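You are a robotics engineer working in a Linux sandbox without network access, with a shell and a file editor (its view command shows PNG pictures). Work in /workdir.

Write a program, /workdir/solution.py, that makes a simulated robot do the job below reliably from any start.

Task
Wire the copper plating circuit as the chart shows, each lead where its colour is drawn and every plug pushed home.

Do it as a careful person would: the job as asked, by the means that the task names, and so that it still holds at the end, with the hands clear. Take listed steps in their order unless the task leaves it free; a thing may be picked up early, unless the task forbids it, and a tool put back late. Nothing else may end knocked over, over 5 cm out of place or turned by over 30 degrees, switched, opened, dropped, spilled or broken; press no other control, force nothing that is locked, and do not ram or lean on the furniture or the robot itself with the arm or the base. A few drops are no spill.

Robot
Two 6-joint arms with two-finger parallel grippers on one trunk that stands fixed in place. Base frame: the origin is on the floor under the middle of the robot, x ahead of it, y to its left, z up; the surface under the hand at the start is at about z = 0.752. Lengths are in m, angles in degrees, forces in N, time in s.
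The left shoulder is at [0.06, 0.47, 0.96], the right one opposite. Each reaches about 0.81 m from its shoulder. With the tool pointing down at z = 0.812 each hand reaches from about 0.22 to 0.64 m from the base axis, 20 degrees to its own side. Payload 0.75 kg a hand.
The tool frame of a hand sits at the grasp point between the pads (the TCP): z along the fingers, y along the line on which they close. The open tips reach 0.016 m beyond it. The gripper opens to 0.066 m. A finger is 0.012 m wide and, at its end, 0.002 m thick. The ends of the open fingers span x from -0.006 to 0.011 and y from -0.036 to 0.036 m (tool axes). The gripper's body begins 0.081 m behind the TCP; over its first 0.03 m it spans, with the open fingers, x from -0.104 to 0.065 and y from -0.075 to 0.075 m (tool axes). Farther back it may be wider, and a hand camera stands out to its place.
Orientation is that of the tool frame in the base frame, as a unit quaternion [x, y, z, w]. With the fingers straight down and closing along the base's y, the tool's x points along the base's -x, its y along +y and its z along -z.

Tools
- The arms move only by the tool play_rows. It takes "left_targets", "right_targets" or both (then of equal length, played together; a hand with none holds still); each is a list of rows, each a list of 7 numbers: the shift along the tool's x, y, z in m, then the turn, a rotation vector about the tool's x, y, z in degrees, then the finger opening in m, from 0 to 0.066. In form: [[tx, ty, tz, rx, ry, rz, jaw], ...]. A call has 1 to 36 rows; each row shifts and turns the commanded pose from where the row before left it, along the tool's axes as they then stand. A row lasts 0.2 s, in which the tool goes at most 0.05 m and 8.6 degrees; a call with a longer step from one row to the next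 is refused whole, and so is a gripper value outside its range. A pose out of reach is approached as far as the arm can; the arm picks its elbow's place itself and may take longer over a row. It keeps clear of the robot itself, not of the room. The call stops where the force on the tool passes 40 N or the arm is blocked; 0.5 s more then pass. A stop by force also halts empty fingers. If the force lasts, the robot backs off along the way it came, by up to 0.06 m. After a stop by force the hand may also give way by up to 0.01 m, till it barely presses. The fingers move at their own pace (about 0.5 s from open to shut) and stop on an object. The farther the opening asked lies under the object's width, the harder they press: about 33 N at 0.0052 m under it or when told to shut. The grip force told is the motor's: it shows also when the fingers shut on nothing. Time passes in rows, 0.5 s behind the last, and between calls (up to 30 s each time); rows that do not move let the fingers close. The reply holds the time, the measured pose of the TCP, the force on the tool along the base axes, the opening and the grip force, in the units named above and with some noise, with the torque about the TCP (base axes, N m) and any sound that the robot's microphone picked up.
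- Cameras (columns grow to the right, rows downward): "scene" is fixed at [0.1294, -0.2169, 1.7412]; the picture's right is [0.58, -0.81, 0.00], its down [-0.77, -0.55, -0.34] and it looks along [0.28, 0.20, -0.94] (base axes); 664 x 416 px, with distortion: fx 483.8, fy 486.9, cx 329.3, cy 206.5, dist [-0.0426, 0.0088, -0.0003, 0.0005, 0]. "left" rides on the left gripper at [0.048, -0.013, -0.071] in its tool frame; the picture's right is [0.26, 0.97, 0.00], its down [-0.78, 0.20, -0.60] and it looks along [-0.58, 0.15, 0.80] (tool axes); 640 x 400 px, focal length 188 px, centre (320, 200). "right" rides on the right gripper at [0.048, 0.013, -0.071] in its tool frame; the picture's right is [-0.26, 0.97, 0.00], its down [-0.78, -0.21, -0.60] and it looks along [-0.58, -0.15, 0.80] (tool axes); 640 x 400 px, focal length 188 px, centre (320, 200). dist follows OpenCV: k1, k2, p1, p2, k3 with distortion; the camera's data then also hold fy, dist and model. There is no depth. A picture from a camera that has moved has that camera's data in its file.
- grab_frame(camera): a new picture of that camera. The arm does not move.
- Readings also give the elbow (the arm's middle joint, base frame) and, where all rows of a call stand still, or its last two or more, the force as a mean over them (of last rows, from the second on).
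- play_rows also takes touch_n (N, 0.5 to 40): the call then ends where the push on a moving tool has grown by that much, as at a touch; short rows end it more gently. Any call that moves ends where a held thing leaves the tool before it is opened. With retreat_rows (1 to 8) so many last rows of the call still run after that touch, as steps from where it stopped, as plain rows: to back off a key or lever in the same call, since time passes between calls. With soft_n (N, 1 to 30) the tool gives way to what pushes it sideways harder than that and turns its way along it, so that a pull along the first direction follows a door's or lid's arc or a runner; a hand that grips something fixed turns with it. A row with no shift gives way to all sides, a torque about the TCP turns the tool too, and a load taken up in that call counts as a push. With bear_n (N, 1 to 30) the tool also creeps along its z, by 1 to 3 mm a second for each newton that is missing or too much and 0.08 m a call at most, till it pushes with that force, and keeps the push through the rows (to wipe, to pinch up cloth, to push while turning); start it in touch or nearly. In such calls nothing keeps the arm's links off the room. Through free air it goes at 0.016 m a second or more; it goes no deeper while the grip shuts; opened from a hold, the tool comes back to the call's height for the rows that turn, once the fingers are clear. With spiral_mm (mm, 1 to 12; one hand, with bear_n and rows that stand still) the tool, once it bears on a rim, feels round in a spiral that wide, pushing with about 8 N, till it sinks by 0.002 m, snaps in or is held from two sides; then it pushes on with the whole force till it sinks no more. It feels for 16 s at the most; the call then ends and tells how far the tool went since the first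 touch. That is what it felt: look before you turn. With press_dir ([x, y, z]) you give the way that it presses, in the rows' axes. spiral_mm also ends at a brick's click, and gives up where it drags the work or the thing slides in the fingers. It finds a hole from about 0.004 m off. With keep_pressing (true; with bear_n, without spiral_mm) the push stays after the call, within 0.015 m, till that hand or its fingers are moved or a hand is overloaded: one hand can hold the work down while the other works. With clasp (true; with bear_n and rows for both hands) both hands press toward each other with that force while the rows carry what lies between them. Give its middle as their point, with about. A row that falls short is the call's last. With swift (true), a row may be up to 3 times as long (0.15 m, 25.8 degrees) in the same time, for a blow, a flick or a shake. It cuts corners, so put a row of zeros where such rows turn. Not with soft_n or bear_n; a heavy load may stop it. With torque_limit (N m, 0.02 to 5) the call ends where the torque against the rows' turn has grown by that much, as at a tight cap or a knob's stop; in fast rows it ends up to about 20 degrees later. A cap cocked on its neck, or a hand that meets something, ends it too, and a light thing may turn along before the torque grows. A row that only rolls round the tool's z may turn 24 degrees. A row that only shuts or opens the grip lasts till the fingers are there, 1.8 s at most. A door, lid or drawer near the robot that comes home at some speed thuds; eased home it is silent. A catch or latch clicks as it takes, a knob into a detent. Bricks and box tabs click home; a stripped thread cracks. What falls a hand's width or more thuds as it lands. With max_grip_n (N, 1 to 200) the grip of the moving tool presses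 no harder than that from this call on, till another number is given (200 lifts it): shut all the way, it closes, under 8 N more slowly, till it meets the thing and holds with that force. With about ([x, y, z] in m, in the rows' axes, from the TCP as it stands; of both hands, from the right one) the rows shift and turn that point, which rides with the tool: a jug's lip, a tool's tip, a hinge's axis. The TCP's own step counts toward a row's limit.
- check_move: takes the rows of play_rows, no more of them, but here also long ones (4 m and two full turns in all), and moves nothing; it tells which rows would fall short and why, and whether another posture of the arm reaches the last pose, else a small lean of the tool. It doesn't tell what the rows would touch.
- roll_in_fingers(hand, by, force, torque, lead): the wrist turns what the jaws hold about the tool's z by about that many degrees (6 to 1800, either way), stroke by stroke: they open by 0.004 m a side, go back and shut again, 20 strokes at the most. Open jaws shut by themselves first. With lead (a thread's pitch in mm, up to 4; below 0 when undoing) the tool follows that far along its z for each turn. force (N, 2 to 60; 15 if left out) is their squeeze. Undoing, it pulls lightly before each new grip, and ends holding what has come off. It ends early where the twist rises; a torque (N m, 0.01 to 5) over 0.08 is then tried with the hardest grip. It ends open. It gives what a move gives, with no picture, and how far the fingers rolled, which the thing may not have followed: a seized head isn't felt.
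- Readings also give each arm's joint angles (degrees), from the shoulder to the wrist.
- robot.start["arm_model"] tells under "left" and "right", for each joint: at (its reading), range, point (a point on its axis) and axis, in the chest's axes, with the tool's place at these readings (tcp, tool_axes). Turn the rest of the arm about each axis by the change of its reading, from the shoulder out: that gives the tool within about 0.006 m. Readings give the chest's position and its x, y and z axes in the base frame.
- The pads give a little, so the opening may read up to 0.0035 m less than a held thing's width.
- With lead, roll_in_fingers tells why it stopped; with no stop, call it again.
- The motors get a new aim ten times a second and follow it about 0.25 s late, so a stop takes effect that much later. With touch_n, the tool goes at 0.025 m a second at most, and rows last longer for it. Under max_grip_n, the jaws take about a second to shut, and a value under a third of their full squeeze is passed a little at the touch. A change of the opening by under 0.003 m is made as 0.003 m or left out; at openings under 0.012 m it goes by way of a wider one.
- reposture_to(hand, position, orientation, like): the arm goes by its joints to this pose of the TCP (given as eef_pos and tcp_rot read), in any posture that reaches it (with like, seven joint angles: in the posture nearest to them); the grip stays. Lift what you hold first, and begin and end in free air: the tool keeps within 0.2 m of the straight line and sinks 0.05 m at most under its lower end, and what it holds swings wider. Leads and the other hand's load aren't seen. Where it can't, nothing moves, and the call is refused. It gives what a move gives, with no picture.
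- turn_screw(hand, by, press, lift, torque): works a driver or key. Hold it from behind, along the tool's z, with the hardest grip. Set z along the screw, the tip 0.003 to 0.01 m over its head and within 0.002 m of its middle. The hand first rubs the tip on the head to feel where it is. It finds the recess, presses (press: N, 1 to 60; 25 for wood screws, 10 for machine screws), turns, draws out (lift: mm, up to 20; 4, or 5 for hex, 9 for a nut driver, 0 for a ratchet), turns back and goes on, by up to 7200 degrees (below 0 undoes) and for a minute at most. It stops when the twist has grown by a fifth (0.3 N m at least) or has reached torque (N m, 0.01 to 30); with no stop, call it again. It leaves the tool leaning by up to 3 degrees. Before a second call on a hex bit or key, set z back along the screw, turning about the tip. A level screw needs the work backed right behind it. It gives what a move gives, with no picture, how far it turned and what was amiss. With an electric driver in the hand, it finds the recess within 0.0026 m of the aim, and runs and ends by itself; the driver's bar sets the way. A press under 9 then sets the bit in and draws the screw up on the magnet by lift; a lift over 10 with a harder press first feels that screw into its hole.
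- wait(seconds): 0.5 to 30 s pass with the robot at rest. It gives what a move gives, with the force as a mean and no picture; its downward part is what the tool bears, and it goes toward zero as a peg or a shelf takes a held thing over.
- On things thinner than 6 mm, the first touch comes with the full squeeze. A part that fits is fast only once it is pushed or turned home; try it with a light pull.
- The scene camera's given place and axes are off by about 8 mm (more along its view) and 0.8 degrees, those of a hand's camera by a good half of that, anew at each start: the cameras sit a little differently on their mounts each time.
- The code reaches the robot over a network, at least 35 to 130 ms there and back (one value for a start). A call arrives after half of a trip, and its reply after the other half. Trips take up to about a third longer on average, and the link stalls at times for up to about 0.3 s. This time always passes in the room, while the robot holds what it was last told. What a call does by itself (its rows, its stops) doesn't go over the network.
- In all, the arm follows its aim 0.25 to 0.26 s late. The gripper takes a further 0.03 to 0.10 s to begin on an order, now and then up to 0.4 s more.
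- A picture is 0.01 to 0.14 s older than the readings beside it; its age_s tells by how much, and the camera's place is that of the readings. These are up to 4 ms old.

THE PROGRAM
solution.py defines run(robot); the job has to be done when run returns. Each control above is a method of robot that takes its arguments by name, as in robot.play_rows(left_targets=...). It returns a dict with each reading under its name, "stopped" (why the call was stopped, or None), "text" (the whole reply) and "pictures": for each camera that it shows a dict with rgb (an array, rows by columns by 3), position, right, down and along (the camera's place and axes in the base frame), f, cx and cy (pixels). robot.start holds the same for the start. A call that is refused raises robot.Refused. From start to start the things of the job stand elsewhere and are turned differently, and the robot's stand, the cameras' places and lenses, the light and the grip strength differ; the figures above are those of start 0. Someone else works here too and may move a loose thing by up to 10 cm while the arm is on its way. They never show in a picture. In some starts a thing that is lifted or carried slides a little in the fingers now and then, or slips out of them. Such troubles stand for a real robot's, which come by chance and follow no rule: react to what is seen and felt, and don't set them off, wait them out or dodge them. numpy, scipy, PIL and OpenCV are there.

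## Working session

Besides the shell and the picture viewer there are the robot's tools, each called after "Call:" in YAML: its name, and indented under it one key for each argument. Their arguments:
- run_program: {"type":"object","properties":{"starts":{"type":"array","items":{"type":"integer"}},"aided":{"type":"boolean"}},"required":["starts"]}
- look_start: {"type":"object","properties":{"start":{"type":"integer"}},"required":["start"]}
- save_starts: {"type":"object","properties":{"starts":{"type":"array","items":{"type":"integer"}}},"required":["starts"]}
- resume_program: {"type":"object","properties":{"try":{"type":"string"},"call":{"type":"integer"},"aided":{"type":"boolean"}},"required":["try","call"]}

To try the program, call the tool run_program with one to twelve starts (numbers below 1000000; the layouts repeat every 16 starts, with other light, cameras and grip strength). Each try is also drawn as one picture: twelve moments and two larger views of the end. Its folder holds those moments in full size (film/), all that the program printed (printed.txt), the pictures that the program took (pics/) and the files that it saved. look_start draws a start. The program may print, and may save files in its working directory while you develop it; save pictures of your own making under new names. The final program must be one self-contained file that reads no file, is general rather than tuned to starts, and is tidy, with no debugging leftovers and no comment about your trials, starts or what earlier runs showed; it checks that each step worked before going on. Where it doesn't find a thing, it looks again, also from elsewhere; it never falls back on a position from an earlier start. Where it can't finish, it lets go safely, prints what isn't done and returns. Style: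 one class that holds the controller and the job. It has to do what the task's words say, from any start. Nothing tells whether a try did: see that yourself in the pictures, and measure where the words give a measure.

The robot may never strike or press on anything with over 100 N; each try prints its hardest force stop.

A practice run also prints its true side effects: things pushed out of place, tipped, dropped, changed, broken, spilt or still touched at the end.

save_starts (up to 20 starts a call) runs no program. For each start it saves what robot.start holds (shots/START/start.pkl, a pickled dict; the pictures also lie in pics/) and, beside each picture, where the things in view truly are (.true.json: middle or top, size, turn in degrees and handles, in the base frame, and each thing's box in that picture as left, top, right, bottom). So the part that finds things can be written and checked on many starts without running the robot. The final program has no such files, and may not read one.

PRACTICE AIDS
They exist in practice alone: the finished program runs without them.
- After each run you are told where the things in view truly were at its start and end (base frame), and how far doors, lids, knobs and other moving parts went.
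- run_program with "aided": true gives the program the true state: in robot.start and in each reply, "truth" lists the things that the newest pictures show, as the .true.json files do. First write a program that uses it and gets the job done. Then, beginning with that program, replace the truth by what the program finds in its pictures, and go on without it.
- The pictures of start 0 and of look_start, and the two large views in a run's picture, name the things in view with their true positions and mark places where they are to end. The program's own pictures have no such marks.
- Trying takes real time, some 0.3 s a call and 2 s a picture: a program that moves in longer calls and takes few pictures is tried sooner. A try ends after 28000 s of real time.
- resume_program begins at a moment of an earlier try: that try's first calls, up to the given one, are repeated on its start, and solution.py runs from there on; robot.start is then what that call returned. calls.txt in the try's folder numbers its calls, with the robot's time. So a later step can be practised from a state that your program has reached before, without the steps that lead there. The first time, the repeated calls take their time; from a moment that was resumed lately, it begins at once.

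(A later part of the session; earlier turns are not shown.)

View /workdir/view/a.png

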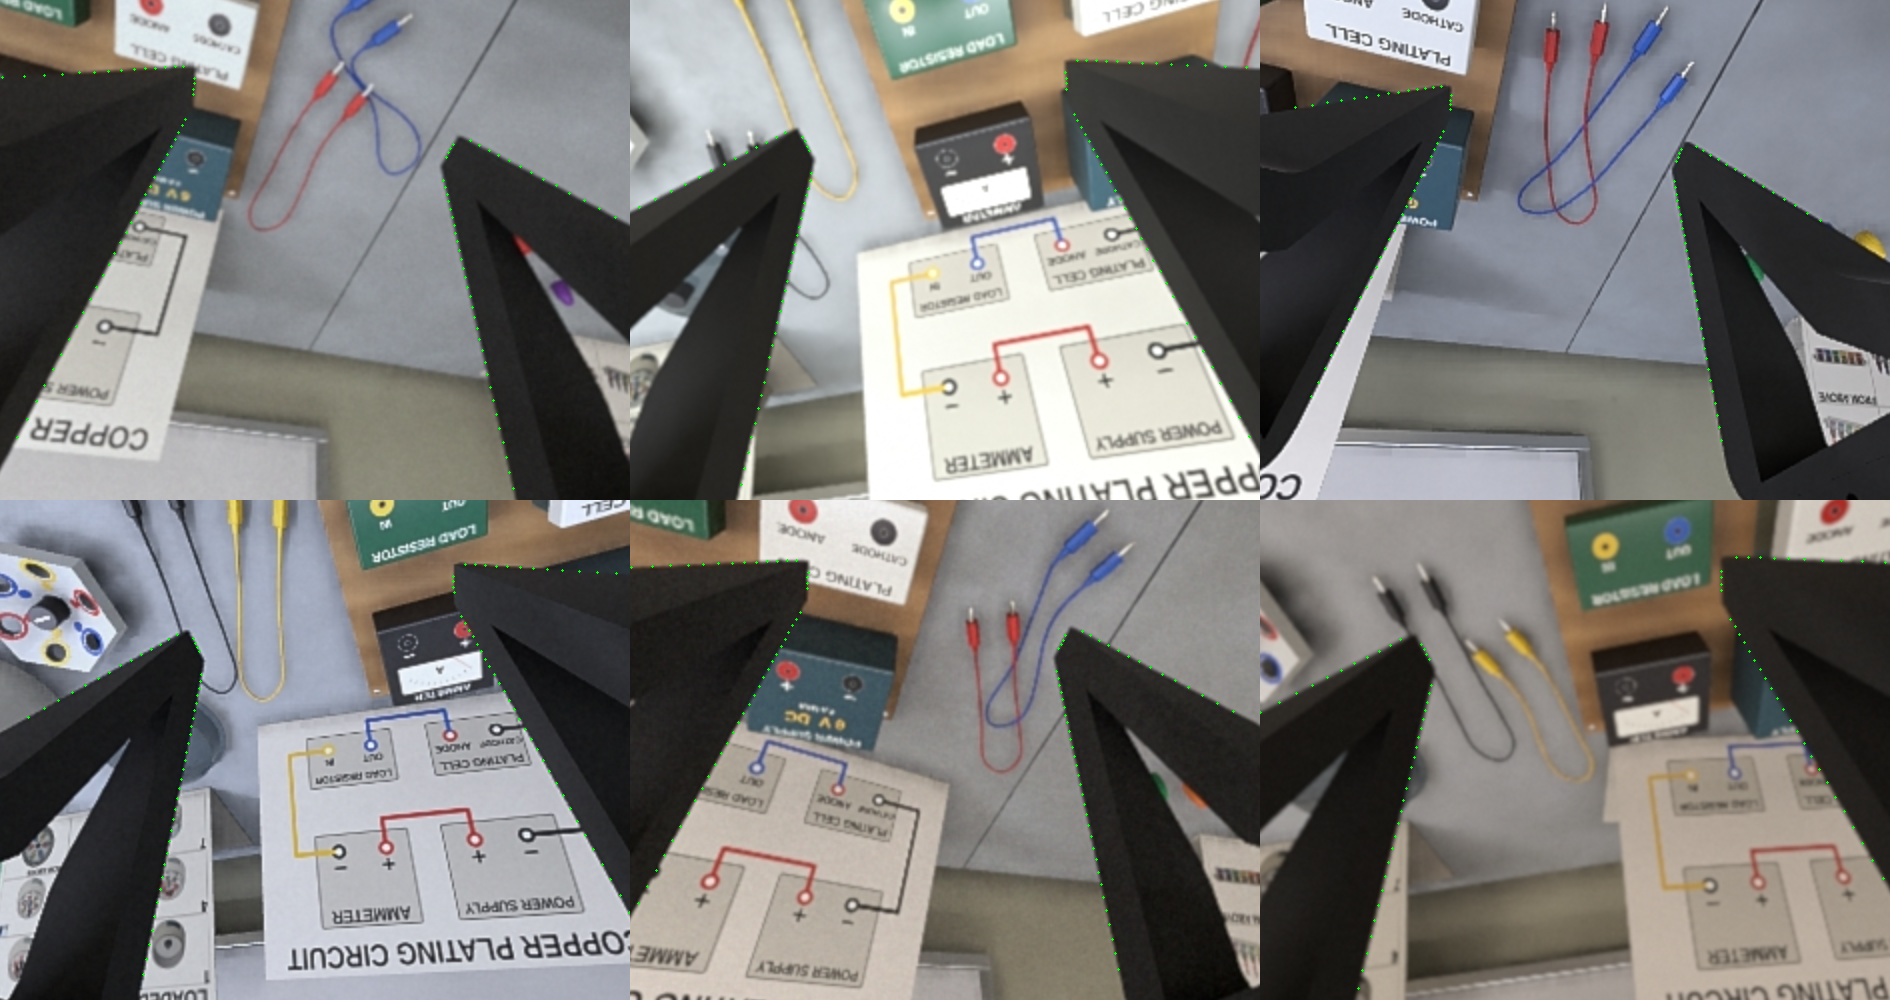

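```bash
cd /workdir; ls; ls dev runs view | head -100; cat dev/kin.py; cat dev/mot.py
```

```text
dev
pics
runs
shots
solution.py
start0
view
dev:
__pycache__
ba.py
fba.py
fing.py
kin.py
mot.py
rough.py
t1.pkl
t1.py
vis.py
zoom.py

runs:
002_start0
003_start0
004_start5

view:
a.png
hands.png
scenes0.png
scenes1.png
scenes2.png
scenes3.png
z.png
z1.png
z2.png
import numpy as np
from scipy.spatial.transform import Rotation as Rot
SIDE = {'left': 1, 'right': -1}
UPPER, FORE, HAND = np.array([0.0596, 0, 0.3]), 0.3, 0.1998
def rot(axis, deg): return Rot.from_euler(axis, deg, degrees=True).as_matrix()
def pose(R, p):
    T = np.eye(4); T[:3, :3] = R; T[:3, 3] = p; return T
def tool_R(yaw, pitch, roll=0):
    return rot('z', yaw) @ rot('x', roll) @ rot('y', 180 - pitch)
def joints(h, reading):
    s = -SIDE[h]
    return np.array(reading)[[0, 1, 3, 4, 5, 6]] * [s, 1, 1, s, 1, s]
def chain(h, q):
    p = np.array([0.06, 0.47 * SIDE[h], 0.96]); R = np.eye(3); pts = []; axes = []
    for a, ax, link in zip(q, 'zyyzyz', [(0, 0, 0), UPPER, (0, 0, FORE), (0, 0, 0), (0, 0, 0), (0, 0, HAND)]):
        pts.append(p); axes.append(R[:, 'xyz'.index(ax)])
        R = R @ rot(ax, a); p = p + R @ link
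    return pose(R, p), np.array(pts), np.array(axes)
def fk(h, q): return chain(h, q)[0]
def ik(h, T):
    w = T[:3, 3] - HAND * T[:3, 2] - [0.06, 0.47 * SIDE[h], 0.96]
    L = np.linalg.norm(UPPER); phi = np.arctan2(UPPER[0], UPPER[2])
    c = (w @ w - L * L - FORE * FORE) / (2 * L * FORE)
    if abs(c) > 1: return None
    e = np.arccos(c)
    q = np.degrees([np.arctan2(w[1], w[0]), np.arctan2(np.hypot(w[0], w[1]), w[2]) - np.arctan2(FORE * np.sin(e), L + FORE * c) - phi, e + phi])
    M = (rot('z', q[0]) @ rot('y', q[1] + q[2])).T @ T[:3, :3]
    return np.r_[q, np.degrees([np.arctan2(M[1, 2], M[0, 2]), np.arccos(np.clip(M[2, 2], -1, 1)), np.arctan2(M[2, 1], -M[2, 0])])]
LO = np.array([-170, -95, 22, -165, 15, -168]); HI = np.array([170, 63, 160, 165, 121, 168])
def ok(q): return q is not None and np.all(q > LO) and np.all(q < HI)
import sys, time, pickle
sys.path.insert(0, '/workdir/dev')
from kin import *
class C:
    def __init__(s, robot):
        s.r = robot; s.last = robot.start
        s.cmd = {h: s.read(h) for h in SIDE}
        s.jaw = {h: 0.066 for h in SIDE}; s.log = []; s.hist = []
    def read(s, h):
        return pose(Rot.from_quat(s.last[h + '_tcp_rot']).as_matrix(), s.last[h + '_eef_pos'])
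    def rows(s, h, Ts):
        rows = []; A = s.cmd[h]
        for T in Ts:
            D = np.linalg.inv(A) @ T; A = T
            rows.append([float(x) for x in (*D[:3, 3], *np.degrees(Rot.from_matrix(D[:3, :3]).as_rotvec()), s.jaw[h])])
        return rows
    def play(s, h, Ts, **kw):
        for i in range(0, len(Ts), 36):
            s.last = s.r.play_rows(**{h + '_targets': s.rows(h, Ts[i:i + 36])}, **kw)
            s.cmd[h] = Ts[i:i + 36][-1]
            if s.last['stopped'] or 'out of reach' in s.last['text']:
                s.cmd[h] = s.read(h); break
        M = s.read(h); T = s.cmd[h]
        extra = [l for l in s.last['text'].split('\n') if not l.startswith(('left_', 'right_', 'chest', 'clock')) and 'joints allow' not in l]
        s.hist.append((h, s.cmd[h], {k: v for k, v in s.last.items() if k != 'pictures'}))
        print(h, len(Ts), 'dq', np.round(ik(h, M) - ik(h, T), 2) if ik(h, M) is not None and ik(h, T) is not None else None, 't', s.last['clock'], 'err', np.round((M[:3, 3] - T[:3, 3]) * 1000, 1), np.round(np.degrees(Rot.from_matrix(M[:3, :3] @ T[:3, :3].T).as_rotvec()), 1), 'F', s.last[h + '_ft_force'], 'q', s.last[h + '_joint angles'], 'w', s.last[h + '_gripper_width'], s.last[h + '_finger_force'], s.last['stopped'], extra)
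    def go(s, h, T, jaw=None, still=0, **kw):
        if jaw is not None: s.jaw[h] = jaw
        q0, q1 = ik(h, s.cmd[h]), ik(h, T)
        if not ok(q1): print('skip', h, np.round(T[:3, 3], 3), None if q1 is None else np.round(q1)); return False
        for n in range(1, 200):
            Ts = [pose(fk(h, q0 + (q1 - q0) * (i + 1) / n)[:3, :3], s.cmd[h][:3, 3] + (T[:3, 3] - s.cmd[h][:3, 3]) * (i + 1) / n) for i in range(n)]
            r = np.array(s.rows(h, Ts))
            if np.linalg.norm(r[:, :3], axis=1).max() < .035 and np.linalg.norm(r[:, 3:6], axis=1).max() < 8: break
        if any(ik(h, U) is None for U in Ts): Ts = [fk(h, q0 + (q1 - q0) * (i + 1) / (n + 3)) for i in range(n + 3)]; print('joint path')
        s.play(h, Ts + [T] * still, **kw); return True
    def line(s, h, T, jaw=None, step=0.02, still=0, **kw):
        if jaw is not None: s.jaw[h] = jaw
        A = s.cmd[h]; rv = Rot.from_matrix(A[:3, :3].T @ T[:3, :3]).as_rotvec(); d = T[:3, 3] - A[:3, 3]
        n = max(1, int(np.ceil(max(np.linalg.norm(d) / step, np.degrees(np.linalg.norm(rv)) / 6))))
        s.play(h, [pose(A[:3, :3] @ Rot.from_rotvec(rv * (i + 1) / n).as_matrix(), A[:3, 3] + d * (i + 1) / n) for i in range(n)] + [T] * still, **kw)
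    def snap(s, cam, tag=''):
        o = s.r.grab_frame(camera=cam)
        e = dict(tag=tag, cam=cam, pic=o['pictures'][cam], truth=o.get('truth'), last={k: v for k, v in s.last.items() if k != 'pictures'}, cmd=dict(s.cmd))
        s.log.append(e); return e
    def save(s): pickle.dump(s.log, open('log.pkl', 'wb')); pickle.dump(s.hist, open('hist.pkl', 'wb'))
```

```bash
cd /workdir; cat dev/vis.py; cat dev/fba.py; cat solution.py
```

```text
import numpy as np, cv2
from scipy.spatial.transform import Rotation as Rot
from kin import *
def unit(v): return v / (np.linalg.norm(v, axis=-1, keepdims=True) + 1e-12)
def apply(T, P): return np.asarray(P) @ T[:3, :3].T + T[:3, 3]
def twist(v): return pose(Rot.from_rotvec(v[3:]).as_matrix(), v[:3])
def untwist(T): return np.r_[T[:3, 3], Rot.from_matrix(T[:3, :3]).as_rotvec()]
inv = np.linalg.inv
OPP = np.array([[.35, .35, .35], [1.0, -1.0, 0], [.5, .5, -1.0]], np.float32)

class Pic:
    def __init__(s, d):
        rgb = d['rgb']; s.f = d['f']; s.c = np.array([d['cx'], d['cy']]) - .5
        if d.get('dist') is not None:
            K = np.array([[s.f, 0, s.c[0]], [0, d['fy'], s.c[1]], [0, 0, 1]]); K2 = K.copy(); K2[1, 1] = s.f
            rgb = cv2.undistort(rgb, K, np.array(d['dist'], float), None, K2)
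        s.rgb = rgb; s.opp = cv2.GaussianBlur(rgb.astype(np.float32) @ OPP.T, (0, 0), .6)
        s.T = pose(Rot.from_matrix(np.array([d['right'], d['down'], d['along']]).T).as_matrix(), d['position'])
        s.free = np.ones(rgb.shape[:2], np.uint8); s.free[:3] = s.free[-3:] = 0; s.free[:, :3] = s.free[:, -3:] = 0
    def proj(s, T, P):
        q = (P - T[:3, 3]) @ T[:3, :3]
        return q[..., :2] / np.maximum(q[..., 2:], 2e-3) * s.f + s.c
    def rays(s, T, uv):
        return np.concatenate([(uv - s.c) / s.f, np.ones(uv.shape[:-1] + (1,))], -1) @ T[:3, :3].T
def sample(im, uv, mode=cv2.INTER_LINEAR):
    m = np.clip(uv, -50, 2000).astype(np.float32).reshape(-1, 2); n = len(m); k = 1024
    m = np.concatenate([m, np.zeros((-n % k or k, 2), np.float32)]).reshape(-1, k, 2)
    return cv2.remap(im, m, None, mode).reshape((-1,) + im.shape[2:])[:n].reshape(uv.shape[:-1] + im.shape[2:])

# board: x0 x1 y0 y1 z0 z1 (mm)
G = dict(board=[-150, 150, -165, 165, 0, 10], ps=[25.5, 132, 19, 147, 10, 79], am=[25.5, 132, -137.5, -23, 10, 54], ce=[-116.4, -42, 24, 140, 54, 71.5], lo=[-116, -41.5, -138, -23, 10, 43.3],
         win=[78.7, 117.3, -125, -35.6], sock=[46, -94.5, 113, 54.7, -50.8, -109, 10.0])
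COL = dict(table=(150, 153, 160), board=((170, 128, 88), (110, 78, 50)), ps=((55, 88, 108), (36, 60, 74)), am=((52, 52, 58), (28, 27, 29)), ce=((230, 233, 235), (160, 160, 160)), lo=((45, 112, 78), (26, 70, 46)),
           win=(232, 235, 235), red=(205, 55, 55), black=(42, 42, 46), blue=(60, 100, 210), yellow=(225, 200, 60), tank=(85, 100, 88))
def sockets(G):
    b, f, y1, y2, y3, y4, r = G['sock']
    return {'PS-': (b, y1, G['ps'][5], 'black'), 'PS+': (b, y2, G['ps'][5], 'red'), 'A+': (b, y3, G['am'][5], 'red'), 'A-': (b, y4, G['am'][5], 'black'),
            'CAT': (f, y1, G['ce'][5], 'black'), 'AN': (f, y2, G['ce'][5], 'red'), 'OUT': (f, y3, G['lo'][5], 'blue'), 'IN': (f, y4, G['lo'][5], 'yellow')}
BOX = ['board', 'ps', 'am', 'ce', 'lo']
def cast(o, d, G=G):
    d = np.where(np.abs(d) < 1e-9, 1e-9, d)
    depth = np.where(d[:, 2] < 0, -o[2] / d[:, 2], 9.); col = np.tile(np.array(COL['table'], float), (len(d), 1))
    c = G['ce']
    for b, cols in [(G[n], COL[n]) for n in BOX] + [([c[0] + 3, c[1] - 3, c[2] + 3, c[3] - 3, 10, c[4]], (COL['tank'],) * 2)]:
        b = np.reshape(b, (3, 2)).T / 1000
        t = (b[:, None] - o) / d; near = t.min(0); t0 = near.max(1)
        hit = (t0 < t.max(0).min(1)) & (t0 > 0) & (t0 < depth)
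        depth[hit] = t0[hit]; col[hit] = np.where(near[hit].argmax(1)[:, None] == 2, cols[0], cols[1])
    P = (o + d * depth[:, None]) * 1000; w = G['win']
    col[(P[:, 0] > w[0]) & (P[:, 0] < w[1]) & (P[:, 1] > w[2]) & (P[:, 1] < w[3]) & (P[:, 2] > G['am'][5] - .1)] = COL['win']
    for x, y, z, c in sockets(G).values(): col[np.linalg.norm(P - [x, y, z], axis=1) < G['sock'][6]] = COL[c]
    return depth, col
def board_edges(G):
    P, D, tag = [], [], []
    def seg(a, b, n, t):
        a, b = np.array(a, float), np.array(b, float)
        for u in np.linspace(.06, .94, n): P.append(a + (b - a) * u); D.append(unit(b - a)); tag.append(t)
    for n in BOX + ['win']:
        b = G[n] if n != 'win' else list(G[n]) + [0, G['am'][5]]
        c = [(b[0], b[2]), (b[1], b[2]), (b[1], b[3]), (b[0], b[3])]
        for i in range(4):
            k = 50 if n == 'board' else 22 if n != 'win' else (8, 16)[i % 2]
            seg((*c[i], b[5]), (*c[i - 3], b[5]), k, n)
            if n != 'win': seg((*c[i], b[4]), (*c[i - 3], b[4]), k // 2, n + '_foot')
            if n not in ('win', 'board'): seg((*c[i], b[4]), (*c[i], b[5]), 3 if n == 'ce' else 8, n + '_post')
    for n, (x, y, z, c) in sockets(G).items():
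        for a in np.arange(32) * np.pi / 16:
            P.append([x + G['sock'][6] * np.cos(a), y + G['sock'][6] * np.sin(a), z]); D.append([-np.sin(a), np.cos(a), 0]); tag.append(n)
    return np.array(P) / 1000, np.array(D), np.array(tag)
EP, ED, ETAG = board_edges(G)
def normals(pic, T, P, D):
    uv = pic.proj(T, P); t = unit(pic.proj(T, P + D * 1e-4) - uv)
    return uv, t[:, ::-1] * [1, -1]
def visible_edges(pic, T, G=G, E=None, gap=2.5):
    P, D, tag = E or (EP, ED, ETAG)
    uv, n = normals(pic, T, P, D); z = (P - T[:3, 3]) @ T[:3, 2]
    k = np.flatnonzero((z > .02) & (sample(pic.free, uv, cv2.INTER_NEAREST) > 0))
    k = k[np.sort(np.unique(np.round(uv[k] / gap), axis=0, return_index=True)[1])]
    o = T[:3, 3]
    k = k[cast(o, pic.rays(T, uv[k]), G)[0] > z[k] - .002]
    side = [cast(o, pic.rays(T, uv[k] + n[k] * s), G)[1] for s in (-1.5, -.3, .3, 1.5)]
    e = (side[2] - side[1]) @ OPP.T
    good = (np.linalg.norm(e, axis=1) > 22) & (side[0] == side[1]).all(1) & (side[2] == side[3]).all(1)
    return k[good], e[good]
def response(g, e):
    d = (g * unit(e)).sum(-1)
    return np.maximum(d, 0) ** 3 / ((g * g).sum(-1) + 1e-6)
def find_edges(pic, uv, n, e, reach):
    s = np.arange(-reach - 1.5, reach + 1.51, .5)
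    line = uv[:, None] + n[:, None] * s[:, None]
    t = n[:, None, ::-1] * [1, -1]
    prof = (sample(pic.opp, line + .7 * t) + sample(pic.opp, line - .7 * t)) / 2
    r = response(prof[:, 4:] - prof[:, :-4], e[:, None]); s = s[2:-2]
    r *= sample(pic.free, line[:, 2:-2], cv2.INTER_NEAREST)
    sat = r / (r + .15 * np.linalg.norm(e, axis=1)[:, None] + 3)
    peak = (r[:, 1:-1] >= r[:, :-2]) & (r[:, 1:-1] > r[:, 2:]) & (r[:, :-2] > 0) & (r[:, 2:] > 0)
    sc = peak * sat[:, 1:-1] * np.exp(-.5 * (s[1:-1] / reach) ** 2)
    j = sc.argmax(1) + 1; i = np.arange(len(j))
    a, b, c = r[i, j - 1], r[i, j], r[i, j + 1]
    return s[j] + .25 * np.clip((c - a) / np.maximum(2 * b - a - c, 1e-6), -1, 1), np.where(peak[i, j - 1] & (sat[i, j] > .3), sat[i, j], 0)
def align(pic, outline, e, v, reaches, noise=1.0, anchor=None):
    """outline(v) -> pixels, normals; v whitened by prior"""
    for reach in reaches:
        uv, n = outline(v)
        off, w0 = find_edges(pic, uv, n, e, reach)
        J = np.stack([((outline(v + d)[0] - uv) * n).sum(1) * 1e3 for d in np.eye(len(v)) * 1e-3], 1)
        dv = np.zeros(len(v)); c = max(reach / 3, .5)
        for _ in range(4):
            r = off - J @ dv; w = w0 / (1 + (r / c) ** 2) ** 2 / (noise * 2 * c) ** 2
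            H = J.T @ (J * w[:, None]) + np.eye(len(v))
            dv = np.linalg.solve(H, J.T @ (w * off) - (v if anchor is None else v - anchor))
        v = v + dv
    r = off - J @ dv
    return v, w0 * np.exp(-.5 * (r / .7) ** 2), H, r
def search(pic, pixels, n, e, dim, rng, keep=4, count=500, blurs=(5, 3.5, 2)):
    """pixels(V) -> (M,N,2). annealed random search in whitened space"""
    V = np.r_[np.zeros((1, dim)), rng.normal(size=(3 * count, dim))]
    for i, b in enumerate(blurs):
        im = cv2.GaussianBlur(pic.opp, (0, 0), b * .7)
        uv = pixels(V); ok = sample(pic.free, uv, cv2.INTER_NEAREST)
        r = response(sample(im, uv + n * b) - sample(im, uv - n * b), e)
        sc = np.where(ok, r / (r + .3 * np.linalg.norm(e, axis=1) + 3), .2).mean(1) - .002 * (V * V).sum(1)
        V = V[np.argsort(-sc)]
        if i < len(blurs) - 1:
            top = V[:25]; V = np.r_[top, np.repeat(top, count // 25, 0) + rng.normal(size=(count // 25 * 25, dim)) * .35 * .6 ** i]
    out = [V[0]]
    for v in V[1:60]:
        if len(out) < keep and min(np.linalg.norm(v - u) for u in out) > .7: out.append(v)
    return out
def proj_many(pic, T, X, P):
    """camera T perturbed by twists X (M,6) in its own frame"""
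    q = (P - T[:3, 3]) @ T[:3, :3]
    q = (q[None] - X[:, None, :3]) @ Rot.from_rotvec(X[:, 3:]).as_matrix()
    return q[..., :2] / np.maximum(q[..., 2:], 2e-3) * pic.f + pic.c
def locate(pic, T, S, wide=True):
    """T prior camera pose in board frame, S = cholesky of the twist covariance"""
    k, e = visible_edges(pic, T)
    if len(k) < 30: return None
    starts = [np.zeros(6)]
    if wide:
        j = slice(None, None, len(k) // 220 + 1)
        starts += search(pic, lambda V: proj_many(pic, T, V @ S.T, EP[k][j]), normals(pic, T, EP[k][j], ED[k][j])[1], e[j], 6, np.random.default_rng(0))
    best = None
    for v in starts:
        for reaches in ((7, 5, 4), (3, 2, 2)):
            k, e = visible_edges(pic, T @ twist(S @ v))
            if len(k) < 30: break
            v, w, H, r = align(pic, lambda v: normals(pic, T @ twist(S @ v), EP[k], ED[k]), e, v, reaches, 1.5)
        else:
            sc = w.sum() - .2 * len(w) - v @ v
            if best is None or sc > best['sc']: best = dict(T=T @ twist(S @ v), sc=sc, q=w.mean(), n=len(w), cov=S @ inv(H) @ S.T, k=k, e=e, w=w, r=r, v=v)
    return best
# fingers (x, y from the pad, z), mm
FING = dict(A=(7, .5, 16), B=(-3, .5, 17.5), C=(-28, 7.9, -52.5), F=(19.3, 5.6, -40), M=(19.8, 21.8, -38), N=(24.3, 27.6, -43.7), O=(22.2, 26.8, -57.7), Q=(25.4, 6.3, -46.8), G=(21.8, 7.7, -58), J=(18, 7.9, -71.5), K=(18.2, 27, -71.3), P=(-18.7, 7.8, -60), R=(-18.7, 7.8, -90), H=(18.6, 7.7, -59.5), I=(18.5, 26.8, -59.3))
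def finger_pts(names, w, side, F=FING):
    return (np.array([F[n] for n in names]) / 1000 + [0, w / 2, 0]) * [1, side, 1]
def mask_fingers(pic, M, w, margin=5):
    m = np.zeros_like(pic.free)
    for side in (-1, 1):
        for hull in ('ABCPHFM', 'FMNOQGHI', 'HIJKPR'):
            cv2.fillConvexPoly(m, cv2.convexHull(np.clip(pic.proj(M, finger_pts(hull, w, side)), -3000, 3000).astype(np.int32)), 1)
    m[365:] = 1
    pic.free[cv2.dilate(m, np.ones((2 * margin + 1,) * 2, np.uint8)) > 0] = 0
def mount(h):
    s = SIDE[h]
    return pose(Rot.from_matrix(np.array([[.2563 * s, .9666, 0], [-.7760, .2058 * s, -.5962], [-.5763, .1528 * s, .8028]]).T).as_matrix(), [.048, -.0126 * s, -.0712])
def draw(pic, b, k=2):
    im = pic.rgb.copy(); im[pic.free == 0] = im[pic.free == 0] // 2 + np.uint8([60, 0, 60])
    im = cv2.resize(im, None, fx=k, fy=k, interpolation=cv2.INTER_CUBIC)
    if b:
        for p, w in zip(pic.proj(b['T'], EP[b['k']]), b['w']): cv2.circle(im, tuple(np.round((p + .5) * k - .5).astype(int)), 1, (0, 255, 0) if w > .3 else (255, 0, 0), -1)
        cv2.putText(im, 'q %.2f n %d' % (b['q'], b['n']), (5, 25), 0, .8, (255, 255, 0), 2)
    return im
import sys,pickle,time; sys.path.insert(0,'dev')
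from vis import *
def fedges(F,w):
    P,D=[],[]
    for side in (-1,1):
        for (a,b),lo,hi,n in [('MA',.3,.93,14),('AB',.3,.7,4),('BC',.06,.93,30)]:
            p=finger_pts(a+b,w,side,F)
            for u in np.linspace(lo,hi,n): P.append(p[0]+(p[1]-p[0])*u);D.append(unit(p[0]-p[1])*side)
    return np.array(P),np.array(D)
views=[]
S=np.diag([.005]*3+[.006]*3)
class Pic(Pic):
    def __init__(s,d):
        super().__init__(d); s.opp[...,1:]=0
def fit(pic,h,w,F):
    P,D=fedges(F,w);M=mount(h);e=np.tile([100.,0,0],(len(P),1))
    best=None
    for v in search(pic,lambda V:proj_many(pic,M,V@S.T,P),normals(pic,M,P,D)[1],e,6,np.random.default_rng(0)):
        v,wt,H,r=align(pic,lambda v:normals(pic,M@twist(S@v),P,D),e,v,(6,4,3,2,2),1.)
        if best is None or wt.sum()>best[1].sum(): best=(v,wt)
    return best
for s in range(16):
    d=pickle.load(open(f'shots/{s}/start.pkl','rb'))
    for h in SIDE:
        pic=Pic(d['pictures'][h]);v,wt=fit(pic,h,d[h+'_gripper_width'],FING)
        views.append([h,v,[(pic,d[h+'_gripper_width'])],s])
L=pickle.load(open('runs/004_start5/log.pkl','rb'))
views[11][2]+=[(Pic(l['pic']),l['last']['right_gripper_width']) for l in L if l['tag']=='jaw' and l['last']['right_gripper_width']>.015]
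names='ABCM';g=np.array([FING[n] for n in names],float).ravel();g0=g.copy()
def mk(g): return {**FING,**dict(zip(names,g.reshape(-1,3)))}
for reach in [4,4,3,3,2,2,2,2]:
    Hg=np.eye(12)/8**2;bg=(g0-g)/8**2;blocks=[];qs=[]
    for h,v,pics,s in views:
        Jp,Jg,off,w=[],[],[],[]
        for pic,wd in pics:
            P,D=fedges(mk(g),wd);e=np.tile([100.,0,0],(len(P),1));M=mount(h)@twist(S@v);uv,n=normals(pic,M,P,D)
            o,w0=find_edges(pic,uv,n,e,reach);off.append(o);w.append(w0/(1+(o/max(reach/2.5,.7))**2)**2);qs.append((w0*np.exp(-.5*(o/.7)**2)).mean())
            Jp.append(np.stack([((pic.proj(mount(h)@twist(S@(v+d*1e-3)),P)-uv)*n).sum(1)*1e3 for d in np.eye(6)],1))
            Jg.append(np.stack([((pic.proj(M,fedges(mk(g+d*.01),wd)[0])-uv)*n).sum(1)*100 for d in np.eye(12)],1))
        Jp,Jg,off,w=map(np.concatenate,(Jp,Jg,off,w))
        A=inv(Jp.T@(Jp*w[:,None])+np.eye(6));Bm=Jg.T@(Jp*w[:,None]);bp=Jp.T@(w*off)-v
        Hg+=Jg.T@(Jg*w[:,None])-Bm@A@Bm.T;bg+=Jg.T@(w*off)-Bm@A@bp;blocks.append((A,Bm,bp))
    dg=np.linalg.solve(Hg,bg);g+=dg
    for v,(A,Bm,bp) in zip(views,blocks): v[1]=v[1]+A@(bp-Bm.T@dg)
    print(np.round([np.mean(qs),np.min(qs),np.abs(dg).max()],2))
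print(np.round(g.reshape(-1,3),1).tolist())
V=np.array([S@v[1] for v in views])*[1e3,1e3,1e3,57.3,57.3,57.3]
print(np.round(V.mean(0),2),np.round(V.std(0),2),np.round(np.abs(V).max(0),1),np.round(V[11],1))
ims=[]
for h,v,pics,s in views[:12]:
    pic,wd=pics[0];im=cv2.resize(pic.rgb,None,fx=2,fy=2)
    for p in pic.proj(mount(h)@twist(S@v),fedges(mk(g),wd)[0]): cv2.circle(im,tuple(np.round(p*2+.5).astype(int)),1,(0,255,0),-1)
    ims.append(im[220:720,330:960])
cv2.imwrite('view/a.png',np.vstack([np.hstack(ims[i*3:i*3+3]) for i in range(2)])[:,:,::-1])
import sys
sys.path.insert(0, '/workdir/dev')
from mot import *
def run(robot):
    c = C(robot)
    for h, s in SIDE.items(): c.go(h, pose(tool_R(0, 0), [0.3, 0.36 * s - .03, 1.03]))
    c.snap('scene')
    y0 = 0.0
    for h, s in SIDE.items():
        P = [([.30, .2, 1.05], 0, 10), ([.3, .1, 1.03], -20, 20), ([.36, .08, .97], -20, 10), ([.42, .1, .93], 0, 10), ([.44, .03, .92], -20, 30),
             ([.466, .11, .89], 0, 50), ([.466, -.02, .89], -20, 50), ([.466, .05, .89], -10, 50), ([.33, .05, .89], 0, 50), ([.33, -.06, .89], -20, 50), ([.33, .11, .89], -20, 50), ([.36, .1, .93], 0, 10),
             ([.36, .28, .93], 0, -30), ([.36, .28, .83], 0, -30), ([.30, .3, .82], 20, -30), ([.42, .3, .82], -20, -30), ([.42, .3, .88], -60, -30), ([.36, .3, .86], 0, 0), ([.36, .3, .92], 60, 0), ([.33, .3, 1.03], 0, 0)]
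        for p, yaw, pitch in P:
            if c.go(h, pose(tool_R(yaw * s, pitch), [p[0], p[1] * s + y0, p[2]]), still=2): c.snap(h)
    h = 'right'
    for T in [pose(tool_R(10, 50), [.466, -.05, .93]), pose(tool_R(0, -30), [.36, -.28, .90])]:
        c.go(h, T, still=2); q = ik(h, T)
        print('sweep')
        for d in [.3, .6, .9, 1.2, 1.6, 2, 2.5, 2.2, 1.9, 1.6, 1.3, 1, .7, .4, 0, -.4, -.8, -1.2, -1.3, -1.4, -1.5, -1.6, 0]:
            c.line(h, fk(h, q + d * np.array([1, -1, 1, 1, 1, 1])), still=1)
    c.go('right', pose(tool_R(0, 0), [.33, -.12, 1.0]), jaw=0.013, still=2); c.snap('right', 'jaw')
    c.go('left', pose(tool_R(-90, 30), [.33, .12, 1.04]), still=2)
    c.go('left', pose(tool_R(-90, 88), [.33, .08, 1.12]), still=2); c.snap('left', 'grip')
    for yaw in (-45, -90, 0, 45, 90, 135, 180):
        if c.go('right', pose(tool_R(yaw, 0), [.33, -.12, 1.0]), still=2): c.snap('left', 'grip')
    c.go('right', pose(tool_R(90, 0), [.33, -.12, 1.0]), still=2)
    for j in (0.0, 0.02, 0.03, 0.045, 0.066):
        c.line('right', c.cmd['right'], jaw=j, still=4); c.snap('right', 'jaw'); c.snap('left', 'grip')
    c.save()
```

View /workdir/start0/pics/000_scene.png

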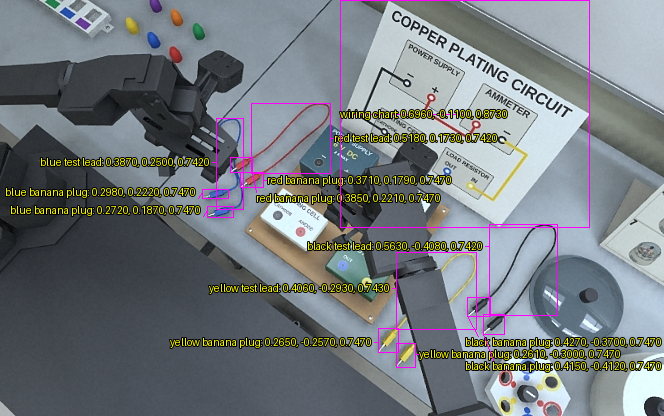

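```bash
cd /workdir; ls start0/pics shots/0 shots/0/pics runs/004_start5 | head -80; python3 -c "
import json
d=json.load(open([__import__('glob').glob('shots/0/**/*scene*.true.json',recursive=True)][0][0]))
print(json.dumps(d)[:6000])"
```

```text
runs/004_start5:
calls.txt
film
film.png
hist.pkl
log.pkl
pics
printed.txt
solution.py

shots/0:
pics
start.pkl

shots/0/pics:
000_left.json
000_left.png
000_left.true.json
000_right.json
000_right.png
000_right.true.json
000_scene.json
000_scene.png
000_scene.true.json

start0/pics:
000_left.json
000_left.png
000_right.json
000_right.png
000_scene.json
000_scene.png
{"time_s": 0.0, "things": [{"name": "red test lead", "centre": [0.518, 0.173, 0.742], "corners": [[0.396, 0.171, 0.747], [0.616, 0.145, 0.742], [0.618, 0.174, 0.742], [0.41, 0.213, 0.747]], "top_z": 0.747, "box": [251, 103, 330, 173]}, {"name": "red banana plug", "centre": [0.385, 0.221, 0.747], "size": [0.013, 0.013, 0.057], "yaw": -108.0, "tilt": 90, "foot_top_z": [0.74, 0.753], "box": [230, 157, 252, 172]}, {"name": "red banana plug", "centre": [0.371, 0.179, 0.747], "size": [0.013, 0.013, 0.057], "yaw": -108.0, "tilt": 90, "foot_top_z": [0.74, 0.753], "box": [240, 172, 263, 187]}, {"name": "yellow test lead", "centre": [0.406, -0.293, 0.743], "corners": [[0.287, -0.303, 0.747], [0.504, -0.318, 0.742], [0.51, -0.292, 0.742], [0.292, -0.259, 0.747]], "top_z": 0.747, "box": [396, 252, 476, 329]}, {"name": "yellow banana plug", "centre": [0.265, -0.257, 0.747], "size": [0.013, 0.013, 0.057], "yaw": -96.0, "tilt": 90, "foot_top_z": [0.74, 0.753], "box": [378, 328, 398, 352]}, {"name": "yellow banana plug", "centre": [0.261, -0.3, 0.747], "size": [0.013, 0.013, 0.057], "yaw": -96.0, "tilt": 90, "foot_top_z": [0.74, 0.753], "box": [396, 343, 415, 367]}, {"name": "blue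 test lead", "centre": [0.387, 0.25, 0.742], "corners": [[0.294, 0.171, 0.747], [0.309, 0.164, 0.745], [0.469, 0.306, 0.742], [0.441, 0.328, 0.742]], "top_z": 0.747, "box": [216, 118, 243, 209]}, {"name": "blue banana plug", "centre": [0.298, 0.222, 0.747], "size": [0.013, 0.013, 0.057], "yaw": -126.0, "tilt": 90, "foot_top_z": [0.74, 0.753], "box": [202, 189, 228, 198]}, {"name": "blue banana plug", "centre": [0.272, 0.187, 0.747], "size": [0.013, 0.013, 0.057], "yaw": -126.0, "tilt": 90, "foot_top_z": [0.74, 0.753], "box": [207, 206, 233, 217]}, {"name": "black test lead", "centre": [0.563, -0.408, 0.742], "corners": [[0.44, -0.419, 0.747], [0.666, -0.424, 0.742], [0.663, -0.397, 0.742], [0.453, -0.377, 0.747]], "top_z": 0.747, "box": [489, 224, 557, 315]}, {"name": "black banana plug", "centre": [0.427, -0.37, 0.747], "size": [0.013, 0.013, 0.057], "yaw": -106.0, "tilt": 90, "foot_top_z": [0.74, 0.753], "box": [467, 297, 490, 316]}, {"name": "black banana plug", "centre": [0.415, -0.412, 0.747], "size": [0.013, 0.013, 0.057], "yaw": -106.0, "tilt": 90, "foot_top_z": [0.74, 0.753], "box": [483, 314, 504, 334]}, {"name": "wiring chart", "centre": [0.696, -0.11, 0.873], "size": [0.42, 0.193, 0.265], "yaw": -90.0, "tilt": 0, "foot_top_z": [0.74, 1.005], "box": [340, 0, 589, 227]}]}
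```

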